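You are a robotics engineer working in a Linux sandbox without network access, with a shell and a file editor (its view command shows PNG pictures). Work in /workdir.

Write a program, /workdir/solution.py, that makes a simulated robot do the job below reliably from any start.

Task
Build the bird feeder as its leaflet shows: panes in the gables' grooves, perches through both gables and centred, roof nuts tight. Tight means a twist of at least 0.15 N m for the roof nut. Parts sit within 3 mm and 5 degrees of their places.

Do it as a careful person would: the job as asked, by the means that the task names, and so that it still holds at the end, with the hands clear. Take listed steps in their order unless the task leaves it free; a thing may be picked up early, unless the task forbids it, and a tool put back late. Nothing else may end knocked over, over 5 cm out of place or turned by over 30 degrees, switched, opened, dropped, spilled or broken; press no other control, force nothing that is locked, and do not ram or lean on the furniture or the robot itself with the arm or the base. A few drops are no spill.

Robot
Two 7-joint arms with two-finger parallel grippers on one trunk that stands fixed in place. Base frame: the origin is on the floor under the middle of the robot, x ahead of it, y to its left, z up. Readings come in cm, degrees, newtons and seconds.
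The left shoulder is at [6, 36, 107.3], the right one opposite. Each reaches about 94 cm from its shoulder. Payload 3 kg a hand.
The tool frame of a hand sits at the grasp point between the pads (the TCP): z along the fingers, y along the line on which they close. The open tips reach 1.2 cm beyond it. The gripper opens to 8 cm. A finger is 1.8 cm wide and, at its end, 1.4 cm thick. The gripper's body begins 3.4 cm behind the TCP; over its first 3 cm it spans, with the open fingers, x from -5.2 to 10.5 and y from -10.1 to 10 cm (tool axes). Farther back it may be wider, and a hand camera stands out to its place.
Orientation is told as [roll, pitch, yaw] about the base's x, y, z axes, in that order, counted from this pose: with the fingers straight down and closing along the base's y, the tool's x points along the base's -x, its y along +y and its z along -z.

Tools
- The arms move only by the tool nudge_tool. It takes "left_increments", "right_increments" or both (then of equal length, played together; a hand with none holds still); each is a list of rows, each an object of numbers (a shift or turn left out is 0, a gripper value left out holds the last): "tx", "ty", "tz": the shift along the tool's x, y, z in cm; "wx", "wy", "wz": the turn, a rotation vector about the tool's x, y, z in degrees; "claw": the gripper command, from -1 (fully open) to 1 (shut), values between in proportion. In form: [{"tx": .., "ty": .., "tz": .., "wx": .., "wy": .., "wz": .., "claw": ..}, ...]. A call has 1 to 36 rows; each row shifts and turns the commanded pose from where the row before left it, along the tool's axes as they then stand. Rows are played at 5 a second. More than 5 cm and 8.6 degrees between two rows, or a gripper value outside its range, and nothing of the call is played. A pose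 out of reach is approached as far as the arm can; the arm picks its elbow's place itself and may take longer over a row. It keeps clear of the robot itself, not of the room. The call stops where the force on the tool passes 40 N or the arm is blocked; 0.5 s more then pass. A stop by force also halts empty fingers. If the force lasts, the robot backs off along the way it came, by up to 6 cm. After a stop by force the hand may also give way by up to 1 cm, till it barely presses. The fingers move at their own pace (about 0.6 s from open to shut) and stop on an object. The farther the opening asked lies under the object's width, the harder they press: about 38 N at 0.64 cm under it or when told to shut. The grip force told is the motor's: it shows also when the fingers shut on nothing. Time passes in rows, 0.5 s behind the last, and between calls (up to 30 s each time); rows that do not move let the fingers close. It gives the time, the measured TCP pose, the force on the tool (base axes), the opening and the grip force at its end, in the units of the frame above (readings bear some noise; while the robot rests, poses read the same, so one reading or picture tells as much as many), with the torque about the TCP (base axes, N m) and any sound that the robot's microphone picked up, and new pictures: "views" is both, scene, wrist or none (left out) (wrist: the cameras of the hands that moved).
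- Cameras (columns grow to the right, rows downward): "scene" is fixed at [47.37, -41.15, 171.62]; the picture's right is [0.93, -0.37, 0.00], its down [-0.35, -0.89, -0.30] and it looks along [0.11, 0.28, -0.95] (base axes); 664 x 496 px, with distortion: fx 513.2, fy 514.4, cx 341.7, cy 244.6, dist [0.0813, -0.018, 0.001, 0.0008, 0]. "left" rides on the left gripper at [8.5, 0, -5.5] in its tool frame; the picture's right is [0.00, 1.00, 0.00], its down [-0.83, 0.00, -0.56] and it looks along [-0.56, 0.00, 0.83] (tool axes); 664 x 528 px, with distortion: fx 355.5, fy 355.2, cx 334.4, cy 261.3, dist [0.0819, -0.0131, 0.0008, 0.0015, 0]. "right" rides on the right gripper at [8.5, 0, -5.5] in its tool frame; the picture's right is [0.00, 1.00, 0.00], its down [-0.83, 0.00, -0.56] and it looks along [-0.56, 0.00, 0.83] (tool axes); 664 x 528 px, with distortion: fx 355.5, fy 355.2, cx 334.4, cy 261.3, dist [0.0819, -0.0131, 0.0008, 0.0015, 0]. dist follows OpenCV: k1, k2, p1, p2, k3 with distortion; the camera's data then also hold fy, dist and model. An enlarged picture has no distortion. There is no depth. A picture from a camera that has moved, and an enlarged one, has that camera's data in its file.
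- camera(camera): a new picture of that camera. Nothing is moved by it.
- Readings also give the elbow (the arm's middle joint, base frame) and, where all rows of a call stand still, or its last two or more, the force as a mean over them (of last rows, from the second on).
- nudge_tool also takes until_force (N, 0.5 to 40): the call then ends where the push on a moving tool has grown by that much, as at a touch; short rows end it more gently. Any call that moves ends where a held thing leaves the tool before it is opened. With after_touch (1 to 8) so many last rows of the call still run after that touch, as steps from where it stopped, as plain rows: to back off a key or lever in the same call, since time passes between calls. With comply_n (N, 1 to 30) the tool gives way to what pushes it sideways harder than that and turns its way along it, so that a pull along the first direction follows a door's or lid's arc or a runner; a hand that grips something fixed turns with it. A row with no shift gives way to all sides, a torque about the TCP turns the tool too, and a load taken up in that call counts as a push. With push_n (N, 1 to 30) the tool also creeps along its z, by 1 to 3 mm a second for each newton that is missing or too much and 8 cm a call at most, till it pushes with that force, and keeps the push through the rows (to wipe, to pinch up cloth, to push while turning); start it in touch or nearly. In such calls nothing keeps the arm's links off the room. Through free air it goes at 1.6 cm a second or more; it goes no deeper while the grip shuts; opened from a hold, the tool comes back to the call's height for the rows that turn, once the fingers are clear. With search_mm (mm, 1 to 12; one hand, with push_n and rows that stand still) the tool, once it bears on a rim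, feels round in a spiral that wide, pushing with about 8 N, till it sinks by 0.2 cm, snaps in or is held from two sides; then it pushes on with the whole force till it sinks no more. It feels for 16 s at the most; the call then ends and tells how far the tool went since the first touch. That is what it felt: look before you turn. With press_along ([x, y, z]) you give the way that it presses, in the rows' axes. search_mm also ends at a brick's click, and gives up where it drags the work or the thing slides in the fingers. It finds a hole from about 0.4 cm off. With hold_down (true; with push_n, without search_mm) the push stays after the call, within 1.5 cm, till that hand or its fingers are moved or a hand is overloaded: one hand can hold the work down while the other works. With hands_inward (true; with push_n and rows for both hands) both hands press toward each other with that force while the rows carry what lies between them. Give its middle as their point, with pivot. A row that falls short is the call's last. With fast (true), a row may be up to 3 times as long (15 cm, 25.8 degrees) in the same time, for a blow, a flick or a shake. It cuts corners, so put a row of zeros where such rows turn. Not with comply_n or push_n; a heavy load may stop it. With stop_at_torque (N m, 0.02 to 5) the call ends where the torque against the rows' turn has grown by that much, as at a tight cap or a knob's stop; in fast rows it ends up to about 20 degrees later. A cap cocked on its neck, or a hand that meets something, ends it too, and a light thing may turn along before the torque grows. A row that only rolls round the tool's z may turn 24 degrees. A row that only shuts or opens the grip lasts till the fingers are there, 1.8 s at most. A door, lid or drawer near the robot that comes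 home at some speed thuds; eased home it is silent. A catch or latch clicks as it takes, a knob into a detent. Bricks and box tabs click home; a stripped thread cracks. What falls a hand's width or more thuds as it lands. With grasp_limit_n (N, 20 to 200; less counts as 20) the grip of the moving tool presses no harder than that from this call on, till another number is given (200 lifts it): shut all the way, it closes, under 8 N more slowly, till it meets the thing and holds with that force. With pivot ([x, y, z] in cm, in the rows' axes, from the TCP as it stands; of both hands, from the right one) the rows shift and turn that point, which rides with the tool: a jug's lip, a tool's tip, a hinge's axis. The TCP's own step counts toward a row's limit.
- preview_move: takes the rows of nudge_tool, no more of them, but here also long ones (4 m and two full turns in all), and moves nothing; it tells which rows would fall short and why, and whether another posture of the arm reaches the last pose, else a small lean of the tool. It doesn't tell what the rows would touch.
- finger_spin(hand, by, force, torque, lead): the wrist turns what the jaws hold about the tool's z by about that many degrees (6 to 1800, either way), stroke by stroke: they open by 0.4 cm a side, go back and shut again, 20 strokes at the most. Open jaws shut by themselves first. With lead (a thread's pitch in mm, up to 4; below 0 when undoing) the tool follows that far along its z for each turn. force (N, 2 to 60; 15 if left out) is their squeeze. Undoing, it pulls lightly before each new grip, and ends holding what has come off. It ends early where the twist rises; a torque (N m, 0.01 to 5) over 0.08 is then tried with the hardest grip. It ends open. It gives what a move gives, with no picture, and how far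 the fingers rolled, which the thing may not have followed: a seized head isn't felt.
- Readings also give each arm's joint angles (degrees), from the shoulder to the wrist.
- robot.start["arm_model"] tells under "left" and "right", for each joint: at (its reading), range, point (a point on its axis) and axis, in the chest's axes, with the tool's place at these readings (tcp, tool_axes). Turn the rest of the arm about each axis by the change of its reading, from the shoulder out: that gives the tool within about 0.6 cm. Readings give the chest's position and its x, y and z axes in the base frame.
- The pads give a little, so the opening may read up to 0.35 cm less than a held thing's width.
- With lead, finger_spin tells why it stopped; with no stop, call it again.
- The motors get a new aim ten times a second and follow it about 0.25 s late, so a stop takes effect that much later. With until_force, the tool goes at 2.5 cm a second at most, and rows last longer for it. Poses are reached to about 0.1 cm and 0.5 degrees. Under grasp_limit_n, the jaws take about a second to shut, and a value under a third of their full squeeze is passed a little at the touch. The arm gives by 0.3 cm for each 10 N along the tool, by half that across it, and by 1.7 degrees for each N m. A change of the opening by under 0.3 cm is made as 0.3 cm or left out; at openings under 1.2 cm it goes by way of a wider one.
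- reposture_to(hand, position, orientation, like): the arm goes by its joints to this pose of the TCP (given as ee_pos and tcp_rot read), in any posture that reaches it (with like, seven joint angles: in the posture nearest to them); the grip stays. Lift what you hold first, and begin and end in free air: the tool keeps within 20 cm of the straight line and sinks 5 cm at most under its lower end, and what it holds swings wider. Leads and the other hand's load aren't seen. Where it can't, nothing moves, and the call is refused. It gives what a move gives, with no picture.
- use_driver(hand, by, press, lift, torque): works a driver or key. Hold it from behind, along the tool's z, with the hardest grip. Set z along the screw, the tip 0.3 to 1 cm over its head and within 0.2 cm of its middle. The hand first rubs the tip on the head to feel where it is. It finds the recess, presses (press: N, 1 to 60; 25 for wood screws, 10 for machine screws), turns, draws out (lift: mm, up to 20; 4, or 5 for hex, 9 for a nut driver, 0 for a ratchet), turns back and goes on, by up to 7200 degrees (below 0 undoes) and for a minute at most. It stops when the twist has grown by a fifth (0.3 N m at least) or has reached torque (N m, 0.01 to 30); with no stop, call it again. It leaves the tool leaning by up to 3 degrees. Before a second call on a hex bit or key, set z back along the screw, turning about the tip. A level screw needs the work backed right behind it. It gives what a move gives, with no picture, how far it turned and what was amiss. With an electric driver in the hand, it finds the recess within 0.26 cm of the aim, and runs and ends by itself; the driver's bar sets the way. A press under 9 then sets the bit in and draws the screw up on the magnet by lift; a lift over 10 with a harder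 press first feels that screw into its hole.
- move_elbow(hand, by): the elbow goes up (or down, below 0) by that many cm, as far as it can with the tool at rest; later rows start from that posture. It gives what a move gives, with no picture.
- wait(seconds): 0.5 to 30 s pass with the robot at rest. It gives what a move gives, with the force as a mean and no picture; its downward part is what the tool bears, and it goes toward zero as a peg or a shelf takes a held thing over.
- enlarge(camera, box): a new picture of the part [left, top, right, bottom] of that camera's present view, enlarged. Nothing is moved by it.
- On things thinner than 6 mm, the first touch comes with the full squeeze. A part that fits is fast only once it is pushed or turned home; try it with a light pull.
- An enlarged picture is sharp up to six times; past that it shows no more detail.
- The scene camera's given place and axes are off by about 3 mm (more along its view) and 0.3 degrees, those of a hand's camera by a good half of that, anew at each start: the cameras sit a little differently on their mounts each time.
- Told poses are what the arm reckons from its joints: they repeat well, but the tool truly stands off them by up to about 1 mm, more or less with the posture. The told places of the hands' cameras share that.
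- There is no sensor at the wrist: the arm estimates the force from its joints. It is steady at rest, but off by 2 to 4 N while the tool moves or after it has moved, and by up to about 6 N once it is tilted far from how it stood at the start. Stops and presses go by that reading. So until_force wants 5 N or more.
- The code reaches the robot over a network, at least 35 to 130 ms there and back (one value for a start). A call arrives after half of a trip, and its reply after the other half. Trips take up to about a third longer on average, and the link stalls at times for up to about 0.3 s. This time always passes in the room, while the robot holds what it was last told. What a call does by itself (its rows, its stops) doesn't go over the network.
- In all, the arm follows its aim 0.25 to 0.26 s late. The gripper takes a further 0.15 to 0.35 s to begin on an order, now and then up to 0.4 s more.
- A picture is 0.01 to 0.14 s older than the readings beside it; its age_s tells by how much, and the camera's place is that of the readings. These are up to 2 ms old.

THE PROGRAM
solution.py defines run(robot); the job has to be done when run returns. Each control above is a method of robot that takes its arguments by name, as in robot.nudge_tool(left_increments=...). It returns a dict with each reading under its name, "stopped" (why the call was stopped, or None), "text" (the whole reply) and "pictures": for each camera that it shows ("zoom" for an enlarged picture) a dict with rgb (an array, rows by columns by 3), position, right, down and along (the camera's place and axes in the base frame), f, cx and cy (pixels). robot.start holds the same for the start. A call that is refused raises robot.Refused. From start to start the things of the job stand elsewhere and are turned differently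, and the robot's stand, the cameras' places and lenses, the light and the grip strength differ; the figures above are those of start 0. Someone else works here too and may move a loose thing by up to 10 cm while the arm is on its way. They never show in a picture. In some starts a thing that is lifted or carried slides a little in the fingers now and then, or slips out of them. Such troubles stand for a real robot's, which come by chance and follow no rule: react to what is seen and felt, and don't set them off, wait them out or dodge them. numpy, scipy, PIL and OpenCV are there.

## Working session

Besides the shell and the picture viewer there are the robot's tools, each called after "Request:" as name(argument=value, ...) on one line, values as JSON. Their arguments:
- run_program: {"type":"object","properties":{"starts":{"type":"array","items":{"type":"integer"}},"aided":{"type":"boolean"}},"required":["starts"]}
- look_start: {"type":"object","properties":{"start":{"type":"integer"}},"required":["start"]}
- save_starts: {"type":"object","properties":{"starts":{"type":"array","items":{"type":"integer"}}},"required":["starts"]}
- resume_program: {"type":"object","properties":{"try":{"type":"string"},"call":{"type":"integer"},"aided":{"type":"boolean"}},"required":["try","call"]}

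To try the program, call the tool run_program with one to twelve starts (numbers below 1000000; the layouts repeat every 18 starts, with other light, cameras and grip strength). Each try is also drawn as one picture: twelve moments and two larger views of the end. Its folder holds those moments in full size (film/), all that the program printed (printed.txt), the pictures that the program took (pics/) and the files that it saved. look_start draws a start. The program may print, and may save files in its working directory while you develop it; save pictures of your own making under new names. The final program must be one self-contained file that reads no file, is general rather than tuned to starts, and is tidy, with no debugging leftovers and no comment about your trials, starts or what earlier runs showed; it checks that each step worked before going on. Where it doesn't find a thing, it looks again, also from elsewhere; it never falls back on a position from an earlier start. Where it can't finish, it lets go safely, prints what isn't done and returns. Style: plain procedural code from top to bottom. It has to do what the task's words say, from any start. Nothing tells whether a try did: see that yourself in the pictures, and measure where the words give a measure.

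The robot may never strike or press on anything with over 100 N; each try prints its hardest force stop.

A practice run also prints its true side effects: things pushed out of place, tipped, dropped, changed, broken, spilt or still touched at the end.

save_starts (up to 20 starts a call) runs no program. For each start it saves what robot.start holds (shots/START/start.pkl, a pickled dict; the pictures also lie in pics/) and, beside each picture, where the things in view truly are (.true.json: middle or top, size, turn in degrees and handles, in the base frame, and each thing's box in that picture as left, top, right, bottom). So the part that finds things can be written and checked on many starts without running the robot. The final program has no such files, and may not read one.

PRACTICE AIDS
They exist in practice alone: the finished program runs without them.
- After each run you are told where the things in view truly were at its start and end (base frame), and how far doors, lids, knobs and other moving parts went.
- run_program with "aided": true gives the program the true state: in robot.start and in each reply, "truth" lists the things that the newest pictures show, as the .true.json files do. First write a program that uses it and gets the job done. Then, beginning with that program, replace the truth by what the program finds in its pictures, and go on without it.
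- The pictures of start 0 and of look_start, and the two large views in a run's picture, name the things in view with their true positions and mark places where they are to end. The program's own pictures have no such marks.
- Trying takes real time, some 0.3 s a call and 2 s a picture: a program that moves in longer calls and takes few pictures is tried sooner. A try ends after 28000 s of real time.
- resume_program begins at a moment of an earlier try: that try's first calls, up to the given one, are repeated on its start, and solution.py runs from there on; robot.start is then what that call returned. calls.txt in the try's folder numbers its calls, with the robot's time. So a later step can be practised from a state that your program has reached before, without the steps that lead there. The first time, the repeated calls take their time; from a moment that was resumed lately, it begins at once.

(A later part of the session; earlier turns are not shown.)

```bash
cd /workdir && cat p/40_job.py | sed -n 900,1250p
```

```text
    askew = np.degrees(np.cross((1, 0, 0), offset[:3, 0] * np.sign(offset[0, 0])))
    if offset[0, 3] > 1.5:
        raise Trouble('the perch cannot be drawn back')
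    goal, start = home @ grip, home @ frame(offset[:3, 3], askew) @ grip
    hand = min(HANDS, key=lambda hand: abs(posture(hand, start)[0] - 55))   # a folded arm cannot point ahead
    park(OTHER[hand])
    park(hand)
    raise_elbow(hand)
    travel(hand, shifted(start, 5 * out), opening=0.9 + SLACK)
    glide(hand, start, 0.8, until_force=9)
    if shut_on(hand, 0.9):
        goal = goal @ inv(start) @ tool(hand)
        if offset[0, 3] < -3:
            glide(hand, shifted(goal, -offset[0, 3] * out), 0.3)
        glide(hand, goal, 0.3, until_force=12)
    let_go(hand)
    glide(hand, shifted(tool(hand), 6 * out))


def seat_around(name):
    """The seat into which a loose part has slipped, or in one of whose holes a perch still lies; or None."""
    for seat in free_seats(name) if kind_of(name) != 'nut' and name not in STORED else ():
        if kind_of(name) == 'perch':
            holes = carry(inv(WORLD[name]) @ WORLD['floor'] @ seat, np.array([(-6.8, 0, 0), (6.8, 0, 0)]))
            if np.all(np.abs(holes) < (9.7, 0.5, 0.5), axis=1).any():
                return raised(seat, -part_of(name)['sinks'])
        elif np.all(np.less(apart(WORLD[name], WORLD['floor'] @ seat), (0.4, 5))):
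            return seat
    return None


def roll(hand, angle, step=22, **options):
    """Turns the hand about its fingers, clockwise as seen from above; tells whether it was stopped."""
    count = int(abs(angle) / step) + 1
    rows = [{'wz': float(angle / count)}] * count
    return bool(call('nudge_tool', **{f'{hand}_increments': rows}, **options)['stopped'])


def grip_anew(hand, pose):
    """Opens the fingers a little, turns back to the pose and shuts them on the nut again."""
    HELD.pop(hand, None)
    set_opening(hand, 3)
    roll(hand, wrap(lean_and_yaw(tool(hand))[1] - lean_and_yaw(pose)[1]))
    play(hand, [pose] * 2)
    if not shut_on(hand, 2.2):
        raise Trouble('the nut is not on its rod')


def upright(pose):
    """The tool's pose with the fingers straight down."""
    return frame(pose[:3, 3], (0, 0, lean_and_yaw(pose)[1])) @ DOWN


def screw_on(hand, seat):
    """Runs the nut down most of its thread in strokes that keep the fingers off the hanger's loop."""
    play(hand, [before_seat(hand, seat, -depth) for depth in np.arange(0.28, 0.56, 0.04)], until_force=5)
    top = upright(before_seat(hand, seat, -THREAD_START))
    for stroke in range(19):
        if stroke:
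            grip_anew(hand, raised(top, -PITCH * stroke * STROKE / 360))
        roll(hand, STROKE, stop_at_torque=0.45)


def dragged(hand, name):
    """Whether the nut in the fingers has taken the feeder round with it."""
    picture = snapshot(hand, corners_of(feeder()), STEADY)
    poses, _, _ = fit([picture], [(feeder(), WORLD[name], (0.1, 0.1, 0.04, 0.1, 0.1, 10))])
    turned = yaw_of(inv(WORLD['floor']) @ poses['floor']) < -4
    if turned:
        WORLD.update(poses)
    return turned


def tighten(name):
    """Turns a nut until trial twists keep meeting the tight torque, or it drags the feeder, which takes more."""
    grip, _, width = PARTS['nut']['grips'][0]
    hand = nearest_hand(WORLD[name] @ grip @ frame(turn=[(0, 0, 0), (0, 0, STROKE)]))
    park(OTHER[hand])
    travel(hand, raised(WORLD[name] @ grip, 5), opening=width + SLACK)
    if not refine(hand, feeder()):
        raise Trouble('the feeder is not where it was')
    pose, met, tight = upright(WORLD[name] @ grip), [], False
    if glide(hand, pose, 0.8, until_force=9):
        raise Trouble('the hand met something on its way to the nut')
    while not tight and len(met) < 20:
        grip_anew(hand, pose)
        met.append(roll(hand, 10, 8, stop_at_torque=TIGHT + 0.02))
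        tight = dragged(hand, name)
        for _ in range(1 if met[-1] else 6):
            if not tight:
                roll(hand, 16, 9, stop_at_torque=0.45)
                tight = dragged(hand, name)
        tight = tight or sum(met[1:][-5:]) > 3
    let_go(hand)
    glide(hand, raised(tool(hand), 5), 1.5)
    if not tight:
        raise Trouble('the nut does not get tight')


def insert(hand, seat):
    """Brings the held part into its seat and lets go of it."""
    name = HELD[hand][0]
    part = part_of(name)
    if kind_of(name) == 'perch':        # it lines up beyond the table's edge, so it comes by way of the feeder's side
        beside = before_seat(hand, shifted(seat, (0, 0.7 * seat[1, 3], 0)), 3)
        travel(hand, raised(beside, max(height_needed(hand, [beside]) - beside[2, 3], 0)), exactly=False)
    for _ in range(4):
        line_up(hand, seat)
        left = slide_home(hand, seat)
        expect_held(hand)
        if left < 0.17:
            break
        glide(hand, before_seat(hand, seat, part['entry'] + 1.2), 0.8)
    else:
        raise Trouble(f'the {kind_of(name)} does not go in')
    if kind_of(name) == 'nut':
        screw_on(hand, seat)
    let_go(hand)
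    SEATED[name] = raised(seat, -part.get('sinks', 0))
    WORLD[name] = WORLD['floor'] @ SEATED[name]
    if kind_of(name) == 'perch':
        glide(hand, shifted(tool(hand), 3 * way_out(name)), 0.8)
        centre_perch(name, shifted(WORLD[name], part['short'] * way_out(name)))
    else:
        glide(hand, within_reach(hand, raised(tool(hand), max(TABLE + 21 - reading(hand, 'ee_pos')[2], 4))), 1.5)


def plan_seat(name, ways):
    """The best of the ways to take a part for one of its free seats, with that seat; or None."""
    part, free = part_of(name), free_seats(name)
    goals = [WORLD['floor'] @ seat for seat in free]
    choice = plan(name, ways, goals, way_out(name) * max(part['entry'], 12), part['short'])
    return choice and dict(choice, seat=free[choice['goal']])


def next_grip(name, giver, held, gap):
    """How the other hand could take a held part over: with a grip for its seat, or else by one of its ends."""
    fingers, body = carry(held, hand_points(gap, 1)), shape_of(name)['cloud']

    def possible(options):
        ways = []
        for turn, grip, cost, width in options:
            pose, opening = turn @ grip, width + SLACK
            if abs(pose[:3, 2] @ held[:3, 2]) < 0.65 and clearance(pose, opening, body, -8 * pose[:3, 2]) > 0.3:
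                room = clearance(pose, opening, fingers, -12 * pose[:3, 2])
                if room > 1.5:
                    ways.append({'hand': OTHER[giver], 'take': pose, 'grip': grip, 'width': width,
                                 'cost': cost + 4 * (3 - room)})
        return ways

    part, middle = part_of(name), shape_of(name)['middle']
    ends = [(frame(), jaws, abs(point[2] - middle[2]), width) for axis, width, point in part['pinches']
            for jaws in around(axis, point, 90) if axis == 1 and jaws[0, 2] * point[0] < -4]
    choice = plan_seat(name, possible([(turn, *grip) for grip in part['grips'] for turn in turns_of(name)]))
    return choice or min(possible(ends), key=lambda way: way['cost'], default=None)


def cost_with_hand_over(name, way):
    """The cost of a way to take a part, with that of passing it on to a grip for its seat."""
    onward = next_grip(name, way['hand'], way['grip'], way['width'])
    return way['cost'] + (10 if not onward else 0 if 'seat' in onward else 2)


def meeting(giver, take):
    """The pose of a part, low over a free stretch of the table, at which both hands are at ease with it."""
    name = HELD[giver][0]
    tools = {giver: inv(HELD[giver][1]), OTHER[giver]: take}
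    between = Rotation.align_vectors([(0, 1, 0)], [tools['right'][:3, 2] - tools['left'][:3, 2]])[0]
    turns = np.array([frame(turn=(roll, 0, yaw)) @ frame(turn=(0, pitch, 0))
                      for roll in (0, -15, 15) for yaw in (0, -25, 25) for pitch in range(0, 360, 15)])
    turns = turns @ frame(turn=between.as_rotvec(degrees=True)) @ frame(-shape_of(name)['middle'])
    cells = GRID[::6, ::6][STATE['rim'][::6, ::6] > 9]
    poses = (frame(cells + (0, 0, 24))[:, None] @ turns).reshape(-1, 4, 4)
    points = obstacles([name])
    room = least(room_map(points[points[:, 2] > TABLE + 3.5]), frame(cells), np.zeros((1, 3)))
    cost = np.repeat(np.maximum(12 - room, 0), len(turns)) / 2 + np.abs(poses[:, 1, 3]) / 7.5
    for hand, grip in tools.items():
        fingers = (poses @ grip)[:, :3, 2]
        cost += strain(hand, poses @ grip) + strain(hand, poses @ grip @ frame((0, 0, -12)))
        cost += 20 * np.maximum(fingers[:, 2] + 0.7, 0) + 20 * np.maximum(fingers[:, 0], 0)
    pose = poses[np.argmin(cost)]
    stands = [(hand, pose @ grip @ frame((0, 0, -back))) for hand, grip in tools.items() for back in (0, 6, 12)]
    return raised(pose, 2 + max(height_needed(hand, [stand]) - stand[2, 3] for hand, stand in stands))


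def look_at_held(hand):
    """Finds how a part that was pinched hangs in the fingers; gives by how much that differs from the thought."""
    name, thought = HELD[hand]
    surroundings = (corners_of([name])[:, None] + 2 * block(-1, 1, -1, 1, -1, 1)).reshape(-1, 3)
    if search_in_hand(hand, [snapshot(camera, surroundings) for camera in HANDS]) < 0.5:
        raise Trouble(f'the {kind_of(name)} is not seen in the hand')
    return apart(inv(thought), inv(HELD[hand][1]))


def errand_of(choice):
    """What is to be done with a part once it has been taken in this way."""
    return insert if 'seat' in choice else hand_over, choice['hand'], choice.get('seat')


def hand_over(giver, _):
    """Passes the held part to the other hand in the air, or else lays it down to be taken anew."""
    (name, grip), taker = HELD[giver], OTHER[giver]
    choice = next_grip(name, giver, inv(grip), reading(giver, 'finger_gap'))
    if not choice:
        lay_down(giver)
        raise Trouble(f'the {kind_of(name)} cannot be handed over')
    travel(giver, meeting(giver, choice['take']) @ inv(HELD[giver][1]))
    travel(taker, WORLD[name] @ choice['take'] @ frame((0, 0, -12)), opening=choice['width'] + SLACK)
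    expect_held(giver)
    distance, angle = look_at_held(giver)
    if distance > 0.7 or angle > 8:
        raise Trouble(f'the {kind_of(name)} hangs askew in the fingers')
    goal = WORLD[name] @ choice['take']
    stopped = glide(taker, goal @ frame((0, 0, -3.5))) or glide(taker, goal, 0.5, until_force=9)
    if stopped or apart(tool(taker), goal)[0] > 0.35 or not shut_on(taker, choice['width']):
        set_opening(taker, choice['width'] + SLACK)
        glide(taker, goal @ frame((0, 0, -12)))
        raise Trouble(f'the {taker} hand did not get hold of the {kind_of(name)}')
    let_go(giver)
    HELD[taker] = name, inv(choice['grip'])
    set_errand(*errand_of(choice))
    glide(giver, tool(giver) @ frame((0, 0, -12)))
    expect_held(taker)


def fetch(name):
    """Brings a part to a free seat; one that lies badly is first freed, set up or passed between the hands."""
    choice = plan_seat(name, usual_ways(name))
    at_least = AS_IT_LIES if kind_of(name) == 'nut' else UPRIGHT
    if not choice and name in SMALL + ['ramp'] and move_aside(name, WORLD['floor'], at_least):
        raise Trouble(f'the {kind_of(name)} had to be set up first')
    if not choice:
        ways = other_ways(name) if kind_of(name) != 'nut' else []
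        choice = plan_seat(name, [way for way in ways if way['cost'] < ways[0]['cost'] + 3])
        choice = choice or min(ways, key=lambda way: cost_with_hand_over(name, way), default=None)
        if (not ways or ways[0]['cost'] > 9) and drag(name):
            raise Trouble(f'the {kind_of(name)} had to be drawn out first')
    if not choice:
        raise Trouble(f'the {kind_of(name)} cannot be taken from where it lies')
    set_errand(*errand_of(choice))
    take(name, choice)
    finish_errand()


def check_seat(name):
    """Looks whether a part sits in its place; a perch that does not is centred, another part is to be taken out."""
    offset = off_seat(name)
    distance, angle = apart(frame(), offset)
    if distance < (0.17 if kind_of(name) == 'perch' else 0.25) and (angle < 4 or kind_of(name) in ('perch', 'nut')):
        return
    if kind_of(name) == 'perch':
        centre_perch(name, WORLD[name] @ frame((offset[0, 3], 0, 0)))
    elif kind_of(name) != 'nut':
        STORED[name] = 'floor', SEATED.pop(name) @ offset
    raise Trouble(f'the {kind_of(name)} is {distance * 10:.0f} mm and {angle:.0f} degrees off its place')


def install(name):
    """Does the leaflet's step for one part, as far as it is not done yet, and checks it."""
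    if name not in SEATED and seat_around(name) is not None:
        SEATED[name] = seat_around(name)
        pose, WORLD[name] = WORLD[name], WORLD['floor'] @ SEATED[name]
        if apart(pose, WORLD[name])[0] < 0.17:
            return
        if kind_of(name) == 'perch':
            centre_perch(name, pose)
    if name not in SEATED:
        for small in loose(name):
            if on_top(small):
                clear_away(small, WORLD['floor'])
            elif 'ramp' in SEATED and not fit_for_later(small, WORLD[small], WORLD['floor']):
                move_aside(small, WORLD['floor'], FOR_GOOD)
        fetch(name)
    if kind_of(name) == 'nut':
        tighten(name)
    check_seat(name)


def recover():
    """Opens the hands that hold nothing; one that has lost its part also backs away from it."""
    for hand in HANDS:
        slipped = hand in HELD and not holding(hand)
        if slipped:
            name = HELD.pop(hand)[0]
            lose(name)
            WORLD[name] = STATE['taken from']
        if hand not in HELD and reading(hand, 'finger_gap') < 7:
            set_opening(hand, min(reading(hand, 'finger_gap') + 1.2, 8))
        if slipped:
            glide(hand, within_reach(hand, tool(hand) @ frame((0, 0, -7))))


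def do(step, *arguments):
    """Does a step after a look over the table; after trouble it looks again and tries once more."""
    for tries_left in range(TRIES - 1, -1, -1):
        try:
            survey(arguments)
            finish_errand()
            return step(*arguments)
        except STATE['setbacks'] as trouble:
            print(f'{trouble}' + '; trying again' * bool(tries_left))
            recover()
    raise Trouble('giving up')


def calibrate_both():
    for hand in HANDS:
        if hand not in MOUNT:
            calibrate(hand)


def withdraw():
    """Puts down what is still in a hand, if possible in its holder, and takes both hands away."""
    for hand, (name, _) in list(HELD.items()):
        holder, place = first_places().get(name, (None, None))
        with contextlib.suppress(*STATE['setbacks']):
            lay_down(hand, WORLD[holder] @ place @ turns_of(name) if holder else ())
    for hand in HANDS:
        with contextlib.suppress(*STATE['setbacks']):
            park(hand)


def assemble(steps):
    """Does the steps in their order; gives those that are left undone."""
    for index, name in enumerate(steps):
        try:
            do(install, name)
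        except STATE['setbacks']:
            return list(dict.fromkeys(steps[index:]))
    return []


def run(robot):
    STATE.update(robot=robot, reading=dict(robot.start))
    STATE['setbacks'] = Trouble, robot.Refused, ValueError, LookupError     # the last two: a search that finds nothing
    STATE['clutter'] = np.array([(x, y, 91) for x in range(46, 92, 2) for y in range(-70, 30, 2)])
    STORED.update(first_places())
    try:
        do(set_up_floor)
        do(calibrate_both)
        left_over = assemble(STEPS + LAST_CHECKS)
    except STATE['setbacks']:
        left_over = STEPS
    withdraw()
    print('Not done: ' + ', '.join(left_over) if left_over else 'The feeder is built.')
```

```bash
cd /workdir && cat p/30_motion.py; cat p/tail.py
```

```text
# ---------------------------------------------------------------- moving

def reading(hand, what):
    return STATE['reading'][f'{hand}_{what}']


def tool(hand):
    """The pose of a hand's tool frame."""
    pose = frame(reading(hand, 'ee_pos'))
    pose[:3, :3] = Rotation.from_euler('xyz', reading(hand, 'tcp_rot'), degrees=True).as_matrix()
    return pose @ DOWN


def call(control, **arguments):
    """Works a control of the robot, and notes its readings and where the held things are then."""
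    reply = getattr(STATE['robot'], control)(**arguments)
    STATE['reading'].update(reply)
    for hand, (name, grip) in HELD.items():
        WORLD[name] = tool(hand) @ grip
    return reply


def shoulder(hand):
    return np.array([6, 36 * SIDE[hand], 0]) + STATE['reading']['chest position']


def arm(hand, poses):
    """With the elbow up: the places of flange and wrist, the way from wrist to flange, and the forearm's way."""
    fingers = poses[..., :3, 2]
    flange = poses[..., :3, 3] - 21.04 * fingers - shoulder(hand)
    forearm = unit(flange)
    for _ in range(4):
        out = unit(forearm - fingers * np.sum(forearm * fingers, axis=-1, keepdims=True))
        wrist = flange - 8.8 * out
        stretch = norm(wrist)
        bend = np.arccos(np.clip((stretch ** 2 + 39.28 ** 2 - 32.66 ** 2) / (2 * 39.28 * stretch), -1, 1))
        slope = np.arcsin(wrist[..., 2] / stretch) - bend - np.radians(12.1)
        forearm = unit(wrist * (1, 1, 0)) * np.cos(slope)[..., None] + np.multiply.outer(np.sin(slope), (0, 0, 1))
    return flange, wrist, out, forearm


def posture(hand, poses):
    """The wrist's distance from the shoulder, its bearing, and the last joint's angle."""
    _, wrist, out, _ = arm(hand, poses)
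    twist = np.degrees(np.arctan2(-np.sum(out * poses[..., :3, 1], axis=-1), -np.sum(out * poses[..., :3, 0], axis=-1)))
    return norm(wrist), np.degrees(np.arctan2(wrist[..., 1], wrist[..., 0])), wrap(SIDE[hand] * twist + 45) - 45


def arm_balls(hand, poses):
    """The middles of balls of ARM_RADIUS that hold the wrist and the forearm."""
    flange, wrist, out, forearm = arm(hand, poses)
    across = np.cross(out, poses[..., :3, 2])
    balls = [flange, wrist + 7 * across, wrist - 7 * across] + [wrist - back * forearm for back in (0, 10, 20)]
    return shoulder(hand) + np.stack(balls, axis=-2)


def arm_room(hand, pose, points):
    """The least room between the arm and the points."""
    return norm(points[points[:, 2] > TABLE + 1, None] - arm_balls(hand, pose)).min(initial=99) - ARM_RADIUS


def strain(hand, poses):
    """Zero where the arm reaches a pose with ease, growing toward its limits, infinite beyond them."""
    stretch, _, twist = posture(hand, poses)
    twist = np.abs(twist + 45)
    cost = np.maximum(stretch - 68.5, 0) ** 2 + np.maximum(twist - 145, 0) / 4
    return np.where((stretch < 71.3) & (stretch > 24) & (twist < 161), cost, np.inf)


def detour(hand, poses):
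    """A small cost for working far from the hand's own side."""
    return np.abs(poses[..., 1, 3] - 36 * SIDE[hand]) / 40


def nearest_hand(poses):
    return min(HANDS, key=lambda hand: min(np.max(strain(hand, poses)), 99) + detour(hand, poses[0]))


def within_reach(hand, pose):
    """The pose, drawn in toward the shoulder as far as the arm needs it."""
    excess = max(posture(hand, pose)[0] - 71.3, 0)
    return shifted(pose, 1.1 * excess * unit((shoulder(hand) - pose[:3, 3]) * (1, 1, 0)))


def lean_and_yaw(pose):
    """A pose of the tool as a lean of the fingers (a rotation vector) and a turn about the vertical."""
    axis = np.cross((0, 0, -1), pose[:3, 2])
    lean = unit(axis) * np.degrees(np.arctan2(norm(axis), -pose[2, 2]))
    return lean, yaw_of(frame(turn=-lean) @ pose @ DOWN)


def way(hand, start, goal, step=4.5):
    """Poses on a straight line that set off and arrive gently; the wrist turns the way it has room for."""
    (lean, yaw), (goal_lean, goal_yaw) = lean_and_yaw(start), lean_and_yaw(goal)
    turn = wrap(goal_yaw - yaw)
    if abs(turn) > 15:
        _, bearing, twist = posture(hand, np.array([start, goal]))
        expected = SIDE[hand] * (twist[1] - reading(hand, 'joint angles')[6]) + bearing[1] - bearing[0]
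        turn = expected + wrap(turn - expected)
    angle = np.hypot(turn, norm(goal_lean - lean))
    count = int(1.3 * max(apart(start, goal)[0] / step, angle / 8)) + 2
    speed = np.minimum(np.minimum(np.arange(count), np.arange(count)[::-1]) + 0.5, count / 4.5)
    part = (np.cumsum(speed) / speed.sum())[:, None]
    return list(frame(start[:3, 3] + part * (goal[:3, 3] - start[:3, 3]), lean + part * (goal_lean - lean))
                @ frame(turn=(yaw + part * turn) * (0, 0, 1)) @ DOWN)


def play(hand, poses, opening=None, **options):
    """Takes the hand through the poses; tells whether it was stopped on the way."""
    rows = []
    for before, after in zip([tool(hand)] + poses, poses):
        step = inv(before) @ after
        values = map(float, np.concatenate([step[:3, 3], rotation_of(step)]))
        rows.append(dict(zip(('tx', 'ty', 'tz', 'wx', 'wy', 'wz'), values)))
    if opening is not None and hand not in HELD:
        rows[0]['claw'] = 1 - opening / 4
    for first in range(0, len(rows), 36):
        stopped = call('nudge_tool', **{f'{hand}_increments': rows[first:first + 36]}, **options)['stopped']
        if stopped and 'left the tool' in stopped:
            GAPS[hand] = (0, 0)
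        if stopped:
            return True
    return False


def glide(hand, goal, step=2.0, **options):
    """Straight to the goal; tells whether the hand was stopped on the way."""
    return play(hand, way(hand, tool(hand), goal, step) + [goal], **options)


def set_opening(hand, opening):
    call('nudge_tool', **{f'{hand}_increments': [{'claw': 1 - opening / 4}]})


def settle(hand, goal, back=(0, 0, 0.4), tolerance=0.045):
    """Brings the hand exactly to a pose close by; a step back and in again overcomes the joints' friction."""
    for _ in range(3):
        distance, angle = apart(tool(hand), goal)
        if distance < tolerance and angle < 0.25:
            return
        aside = shifted(goal, back) @ frame(turn=(0, 0, 1.5 * (angle >= 0.25)))
        play(hand, way(hand, tool(hand), aside, 1) + [goal] * 3)


def obstacles(leave_out=(), poses=None):
    """Points all over everything that stands on the table."""
    poses = WORLD if poses is None else poses
    clouds = [cloud_of(name, pose) for name, pose in poses.items() if name not in leave_out]
    return np.vstack([STATE['clutter']] + clouds)


def clearance(pose, opening, points, approach=(0, 0, 12)):
    """The least room between the hand and the points while it comes in to a pose from the given offset."""
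    room, points, back = 3.0, carry(inv(pose), points), np.array(approach) @ pose[:3, :3]
    for part in (0, 0.1, 0.3, 0.5, 0.75, 1):
        local = points - part * back
        local = local[np.all((local > (-8, -13, -26)) & (local < (14, 13, 4)), axis=1)]
        for box in hand_boxes(opening):
            room = np.maximum(box[::2] - local, local - box[1::2]).max(axis=1).min(initial=room)
            if room < 0.1:
                return room
    return room


def over_table(poses, opening):
    """For many poses, whether the hand stays over the table top; its fingertips may just touch it."""
    heights = carry(poses, np.vstack([block(*box) for box in hand_boxes(opening)]))[..., 2] - TABLE
    return (heights[..., :16].min(axis=-1) > -0.1) & (heights[..., 16:].min(axis=-1) > 0.25)


def height_needed(hand, poses):
    """The height of the TCP from which the hand and its load pass over everything along the poses."""
    name, grip = HELD.get(hand, (None, None))
    points = obstacles(feeder() if name == 'floor' else [name])
    heights = np.full(GRID.shape[:2], TABLE, np.float32)
    cells = np.clip(np.rint((points[:, :2] - GRID[0, 0, :2]) / CELL).astype(int), 0, np.array(heights.shape) - 1)
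    np.maximum.at(heights, tuple(cells.T), points[:, 2])
    heights = cv2.dilate(heights, cv2.getStructuringElement(cv2.MORPH_ELLIPSE, (7, 7)))
    body = HAND_POINTS if name is None else np.vstack([HAND_POINTS, cloud_of(name, grip)])
    underside = ARM_RADIUS * unit(np.vstack([ring((0, 0, -1), 2, 1.2, 8)[:, :3], (0, 0, -1)]))
    limbs = (arm_balls(hand, np.array(poses))[:, :, None] + underside).reshape(len(poses), -1, 3)
    body = np.concatenate([carry(np.array(poses), body), limbs], axis=1)
    below = lookup(heights, ((body[..., :2] - GRID[0, 0, :2]) / CELL)[..., ::-1])
    return np.max(below - body[..., 2] + np.array(poses)[:, 2:3, 3]) + 1.5


def travel(hand, goal, opening=None, exactly=True):
    """Up, over everything and down to the goal."""
    start, step = tool(hand), 3.0 if hand in HELD else 4.5
    height = height_needed(hand, [start] + way(hand, start, goal, 2))
    above = [within_reach(hand, raised(pose, max(height - pose[2, 3], 0))) for pose in (start, goal)]
    corners = [start, *above, goal]
    poses = []
    for a, b in zip(corners, corners[1:]):
        if max(apart(a, b)) > 0.01:
            poses += way(hand, a, b, step)
    poses = [within_reach(hand, pose) for pose in poses] + [goal] * 2
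    if play(hand, poses, opening):
        raise Trouble(f'the {hand} hand was stopped on its way')
    distance, angle = apart(tool(hand), goal)
    if exactly and (distance > 0.6 or angle > 2.5):
        raise Trouble(f'the {hand} hand did not get to its goal')


def raise_elbow(hand):
    """Brings an elbow that has wandered back over its arm; the hand has to be high in free air."""
    if abs(reading(hand, 'joint angles')[2]) > 30:
        with contextlib.suppress(STATE['robot'].Refused):
            call('reposture_to', hand=hand, position=reading(hand, 'ee_pos'), orientation=reading(hand, 'tcp_rot'),
                 like=[0, 10, 0, 100, 0, 65, 0])


def park(hand):
    """Takes a hand out of the other's way."""
    home = frame((44, 36 if hand == 'left' else -56, 106), (0, 0, -30 * SIDE[hand])) @ DOWN
    if apart(tool(hand), home)[0] > 3:
        travel(hand, home, opening=8, exactly=False)


# ---------------------------------------------------------------- looking

def camera_pose(hand):
    return tool(hand) @ frame(CAMERA_AT, (0, -CAMERA_TILT, 0)) @ frame(turn=(0, 0, 90))


def snapshot(hand, points=None, sway=(0.1, 0.12)):
    """A picture of the hand's camera without distortion, enlarged to what shows the points."""
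    lens = STATE['robot'].start['pictures'][hand]
    size = np.array(lens['rgb'].shape[1::-1])
    corner, span = np.zeros(2), size
    if points is not None:
        spots = np.clip(pixels(lens, carry(inv(camera_pose(hand)), points)), 0, size)
        span = size * np.clip(np.max((np.ptp(spots, axis=0) * 1.08 + 24) / size), 1 / 4, 1)
        corner = np.clip((spots.min(axis=0) + spots.max(axis=0) - span) / 2, 0, size - span)
    picture = dict(call('enlarge', camera=hand, box=[int(v) for v in (*corner, *(corner + span))])['pictures']['zoom'])
    pose, axes = camera_pose(hand), np.column_stack([picture['right'], picture['down'], picture['along']])
    pose[:3, :3] = Rotation.from_matrix(axes).as_matrix()
    pose = pose @ MOUNT.get(hand, np.eye(4))
    boxes = {h: [block(*box) for box in hand_boxes(reading(h, 'finger_gap'))[:5 if h == hand else None]] for h in HANDS}
    return dict(picture, pose=pose, hand=hand, station=(hand, STATE['reading']['t']),
                sway=sway if hand in MOUNT else (0.15, 0.2),
                smooth=cv2.GaussianBlur(picture['rgb'].astype(np.float32), (0, 0), 0.9),
                blinds=[(tool(h), [faces(box) for box in boxes[h]], 0.06) for h in HANDS],
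                fingers=[carry(inv(pose) @ tool(hand), box) for box in boxes[hand][:4]])


def corners_of(names):
    return np.vstack([carry(WORLD[name], shape_of(name)['corners']) for name in names])


def viewpoint(target, bearing, elevation, distance):
    """The tool's pose from which its camera, at that bearing and elevation from the target, looks at it."""
    pose = frame(target, (0, 0, bearing + 180)) @ frame(turn=(0, elevation - 90, 0)) @ frame((0, 0, distance))
    return pose @ frame(turn=(0, CAMERA_TILT, 0)) @ DOWN @ frame(-CAMERA_AT)



# ======== development only ========
import sys as _sys, pickle as _pk, time as _time, traceback as _tb
np.set_printoptions(precision=2, suppress=True, linewidth=220)
_N = {'fit': 0, 'call': 0}
_BRIEF = []
import builtins as _bi
def print(*a, **k):
    line = ' '.join(map(str, a))
    if 'stopped on its way' not in line and any(w in line for w in ('!', 'FIND', 'EXC', 'trying', 'giving', 'tight', 'cpu', 'not done', 'Not done')) and len(line) < 600: _bi.print(line[:200])
    with open('log.txt', 'a') as f: f.write(line + '\n')
def _t(): return f"[{STATE['reading']['t']:.0f}s c{_N['call']}]"
def _p(T): return f"{T[:3,3]} {rotation_of(T)}"
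def _wrap(name, after=None, before=None):
    f = globals()[name]
    def g(*a, **k):
        c = before(*a, **k) if before else None
        r = f(*a, **k)
        if after: after(r, c, *a, **k)
        return r
    globals()[name] = g
def _overlay(pic, names, poses, sways):
    im = np.zeros((528, 664, 3), np.uint8); h, w = pic['rgb'].shape[:2]; im[:h, :w] = pic['rgb'][:528, :664, ::-1]
    v = dict(pic, pose=pic['pose'] @ sways[pic['station']])
    for n in names:
        m = match_edges(v, n, poses, .08)
        if m:
            for u, ok in zip(project(v, m['edges'], inv(v['pose']) @ poses[n])[0], m['hit']):
                cv2.circle(im, (int(round(u[0])), int(round(u[1]))), 1, (0, 255, 0) if ok else (0, 0, 255), -1)
    return im
def _fit_after(r, c, pictures, bodies, start=None, reaches=None):
    poses, found, sways = r; st = WORLD if start is None else start
    if start is not None and 'hue' in pictures[0] and _N.get('quiet', 1): return
    _N['fit'] += 1
    print(_t(), f"  fit{_N['fit']}", ' | '.join(f"{b[0][0]} q{found[b[0][0]]:.2f} d{_p(inv(b[1]) @ poses[b[0][0]] @ inv(st[b[0][0]]) @ b[1])}" for b in bodies),
          'sway', *[f"{np.linalg.norm(s[:3,3]):.2f}/{np.linalg.norm(rotation_of(s)):.2f}" for s in sways.values()])
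    cv2.imwrite(f"fit{_N['fit']:03d}.jpg", np.hstack([_overlay(p, [n for b in bodies for n in b[0]], poses, sways) for p in pictures]))
    _pk.dump(([{k: v for k, v in p.items() if k not in ('smooth', 'hue', 'light')} for p in pictures], bodies, dict(st)), open(f"fit{_N['fit']:03d}.pkl", 'wb'))
def _call_after(r, c, control, **k):
    _N['call'] += 1
    _N['grip'] = max(_N.get('grip', 0), reading('left', 'grasp_force'), reading('right', 'grasp_force'))
    if 'truth' in r: _N['truth'] = r['truth']
    heard = [l for l in r['text'].split('\n') if 'heard' in l or 'short' in l or 'slip' in l]
    if k.get('stop_at_torque') and not heard:
        h = 'left' if 'left_increments' in k else 'right'
        _N['spin'] = _N.get('spin', '') + (('T' if r['stopped'] else '.') if k['stop_at_torque'] < 0.3 else ('S' if r['stopped'] else '-'))
    elif r.get('stopped') and k.get('until_force') == 9:
        h = 'left' if 'left_increments' in k else 'right'; g = [m[-1] for m in MISSED.values() if m]
        print(_t(), '  ! touch', reading(h, 'ee_pos'), 'F', reading(h, 'force'), 'M', reading(h, 'wrist_torque'), [(inv(x) @ tool(h))[:3, 3] for x in g])
    elif (r.get('stopped') and not k.get('until_force')) or heard and r.get('stopped'): print(_t(), '  !', str(r.get('stopped'))[:62], [h[-90:] for h in heard] or '', *[(reading(h, 'ee_pos'), reading(h, 'finger_gap'), HELD.get(h, '-')[0]) for h in HANDS if f'{h}_increments' in k])
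def _mark(label):
    def b(*a, **k):
        print(_t(), label, *[x for x in a if isinstance(x, str)])
    return b
def _dump(tag):
    _pk.dump(dict(STATE={k: v for k, v in STATE.items() if k not in ('robot', 'reading', 'errand', 'setbacks')}, MOUNT=MOUNT, TINT=TINT, SHARES=SHARES, GAPS=GAPS, LOST=LOST, BEFORE={k: {a: b for a, b in v.items() if a not in ('smooth', 'changed')} for k, v in BEFORE.items() if tag.startswith('slip')}, WORLD=WORLD, SEATED=SEATED, HELD=HELD, STORED=STORED, call=_N['call'], step=_N.get('step', tag)), open(f"state_{tag.replace(' ','')}.pkl", 'wb'))
_wrap('raise_elbow', lambda r, c, h: abs(c[2]) > 30 and print(_t(), '  elbow', h, np.round(c), np.round(reading(h, 'joint angles'))), lambda h: reading(h, 'joint angles'))
_wrap('choose_site', None, lambda: _dump('site'))
def _checkpoint(step, *a):
    a = a or (step.__name__,)
    print(_t(), '==', *a); _N['step'] = a[0]
    _N.setdefault('done', []).append(a[0])
    if _N['done'].count(a[0]) == 1: _dump(a[0])
_wrap('fit', _fit_after); _wrap('call', _call_after)
def _find_after(r, c, g, pics):
    n = next(iter(g))
    if 1:
        print(_t(), 'FIND' if c is not None or not r or _N['call'] > 12 else 'first', n, None if c is None else c[:2, 3], '->', (WORLD[n][:2, 3], round(yaw_of(WORLD[n]))) if r else None)
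        if c is not None or not r or _N['call'] > 12 or n == 'bar': _pk.dump(([{k: v for k, v in p.items() if k not in ('smooth', 'hue', 'light')} for p in pics], g, dict(WORLD), c, {k: v for k, v in STATE.items() if k not in ('robot', 'reading', 'errand', 'setbacks')}), open(f"find{_N['call']}_{n.replace(' ', '')}.pkl", 'wb'))
_wrap('find', _find_after, lambda g, p: WORLD.get(next(iter(g))))
def _still_after(r, c, g, *a):
    if 'top' in STATE: _N.setdefault('shares', {}).setdefault(kind_of(next(iter(g))), []).append(round(float(r[0]), 2))
_wrap('try_pose', _still_after)
_wrap('likely_poses', lambda r, c, g, p: print(_t(), '  cand', next(iter(g)), [(round(float(k), 2), q[:2, 3]) for k, q in r]))
_travel = travel
def travel(hand, goal, *a, **k):
    try: _travel(hand, goal, *a, **k)
    finally:
        d = apart(tool(hand), goal)
        if (d[0] > .6 or d[1] > 2.5) and (hand not in HELD or holding(hand)): print(_t(), '  ! off goal', hand, goal[:3, 3], *map(np.round, lean_and_yaw(goal)), 'by', np.array(d), 'joints', np.round(reading(hand, 'joint angles')), 'pred', np.round(posture(hand, goal))); print(STATE['reading']['text'][:500].replace('\n', ' ').ljust(600))
_wrap('choose_site', lambda r, c: print(_t(), 'site', _p(r)))
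_wrap('calibrate', lambda r, c, h: print(_t(), 'mount', h, _p(MOUNT[h])))
_wrap('shut_on', lambda r, c, h, *a: r or print(_t(), '  ! shut', reading(h, 'finger_gap'), GAPS[h]))
_wrap('take', lambda r, c, n, ch: print(_t(), '  took', n, 'gap', reading(ch['hand'], 'finger_gap'), reading(ch['hand'], 'grasp_force')),
      lambda n, ch: print(_t(), 'take', n, ch['hand'], f"cost {ch['cost']:.1f}", 'grip', ch['grip'][:3, 3], 'lean/yaw', *[np.round(x) for x in lean_and_yaw(WORLD[n] @ ch['take'])], 'stretch/q7', np.round(posture(ch['hand'], WORLD[n] @ ch['take']), 1)[[0, 2]]))
_wrap('put_down', lambda r, c, h, p: print(_t(), '  put', _p(p)))
_wrap('slide_home', lambda r, c, h, s: print(_t(), f'  slid: left {r:.2f}', 'F', reading(h, 'force'), 'off', (inv(WORLD['floor'] @ s) @ WORLD[HELD[h][0]])[:3, 3], 'q', np.round(reading(h, 'joint angles')), f"pred {posture(h, tool(h))[2]:.0f}"))
_wrap('off_seat', lambda r, c, n: print(_t(), '  seat', n, _p(r)))
_wrap('do', None, _checkpoint)
_wrap('dragged', lambda r, c, *a: _N.update(spin=_N.get('spin', '') + ('D%d' % (c - yaw_of(WORLD['floor'])) if r else '')), lambda *a: yaw_of(WORLD['floor']))
_wrap('tighten', lambda r, c, n: print(_t(), '  tight', _N.pop('spin').lstrip('-'), _N.get('grip')))
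_run = run
def run(robot):
    t0 = _time.process_time()
    try:
        _run(robot) if not _RESUME else _resume(robot)
    except Exception:
        print('EXC', [f'{f.name}:{f.lineno}' for f in _tb.extract_tb(_sys.exc_info()[2]) if f.name != 'g'], repr(_sys.exc_info()[1]))
    print('shares', _N.get('shares'))
    print('cpu', round(_time.process_time() - t0), 'end', _t())
def _resume(robot):
    d = _pk.loads(_RESUME)
    STATE.update(d['STATE'], robot=robot, reading=dict(d['start'], **robot.start)); _N['call'] = d['call']
    robot.start.setdefault('pictures', {}).update(d['start']['pictures'])
    for k in ('MOUNT', 'WORLD', 'SEATED', 'HELD', 'STORED', 'TINT', 'GAPS', 'LOST', 'BEFORE', 'MISSED', 'SHARES'): globals()[k].update(d.get(k, {}))
    STATE['setbacks'] = Trouble, robot.Refused, ValueError, LookupError
    STATE.setdefault('back', GRID[STATE['top'], 0].max())
    try: print('Not done', assemble(_STEPS or (STEPS[STEPS.index(d['step']):] + LAST_CHECKS)[:_COUNT]))
    finally: withdraw()
_RESUME = None
_COUNT = 99
_STEPS = None
_DROP = {}
_play = play
def play(hand, poses, opening=None, **options):
    name = HELD.get(hand, (None,))[0]
    if name in _DROP and _sys._getframe(1).f_code.co_name == 'travel':
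        k = max(1, min(int(_DROP.pop(name) * min(len(poses) - 6, 27)), len(poses) - 4)); rows = []
        for before, after in zip([tool(hand)] + poses, poses[:k + 3]):
            step = inv(before) @ after
            rows.append(dict(zip(('tx', 'ty', 'tz', 'wx', 'wy', 'wz'), map(float, np.concatenate([step[:3, 3], rotation_of(step)])))))
        rows[k]['claw'] = max(-1, 1 - (reading(hand, 'finger_gap') + 1.2) / 4)
        call('nudge_tool', **{f'{hand}_increments': rows}); call('wait', seconds=0.5)
        print(_t(), '! DROP', name, 'row', k, 'of', len(poses), 'at', reading(hand, 'ee_pos'))
        set_opening(hand, 0); GAPS[hand] = (0, 0)
        return True
    return _play(hand, poses, opening, **options)
def _slim(pics): return [{k: v for k, v in p.items() if k not in ('smooth', 'hue', 'light')} for p in pics]

def _recover_after(r, c):
    if isinstance(_sys.exc_info()[1], (ValueError, LookupError)): print('EXC', [f'{f.name}:{f.lineno}' for f in _tb.extract_tb(_sys.exc_info()[2]) if f.name != 'g'], repr(_sys.exc_info()[1]))
    if set(LOST) - c: _dump(f"slip{_N['call']}")
_wrap('recover', _recover_after, lambda: set(LOST))
def _best_after(r, c, name, pictures, guesses):
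    if not r: return
    _N['fit'] += 1; pose, share = r[0]; tag = f"best{_N['fit']:03d}"
    print(_t(), ' ', tag, name, f'share {share:.2f}', middle_of(name, pose)[:3, 3], 'z', pose[:3, 2], 'y', pose[:3, 1], f'low {lowest(name, pose):.2f}', 'others', np.array([s for _, s in r[1:]]))
    cv2.imwrite(tag + '.jpg', np.hstack([_overlay(p, [name], {**WORLD, name: pose}, {p['station']: np.eye(4)}) for p in pictures]))
    _pk.dump((name, _slim(pictures), np.array(guesses), dict(WORLD), TINT), open(tag + '.pkl', 'wb'))
_wrap('ranked_fits', _best_after)
_wrap('next_grip', lambda r, c, *a: r and HELD and print(_t(), '  next grip', r['hand'], 'seat' in r, r['take'][:3, 3], r['take'][:3, 2], f"cost {r['cost']:.1f}"))
_wrap('meeting', lambda r, c, h, t: print(_t(), '  meeting', r[:3, 3], [(np.round(lean_and_yaw(p)[0]), round(lean_and_yaw(p)[1]), np.round(posture(x, p))) for x, p in ((h, r @ inv(HELD[h][1])), (OTHER[h], r @ t))]))
_wrap('look_at_held', lambda r, c, h: print(_t(), '  held off', np.array(r), 'gap', reading(h, 'finger_gap')))
_wrap('drag', lambda r, c, n: print(_t(), '! dragged', r, n, WORLD[n][:3, 3] - c[:3, 3]), lambda n: WORLD[n])
_wrap('other_ways', lambda r, c, n: print(_t(), '  other ways', n, len(r), f'{_time.process_time() - c:.1f}s'), lambda n: _time.process_time())

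_wrap('centre_perch', None, lambda n, p: print(_t(), '  centre', n, _p(inv(WORLD[n]) @ p)))
_wrap('pushes_feeder', lambda r, c, *a: r and print(_t(), '! pushes feeder'))
```

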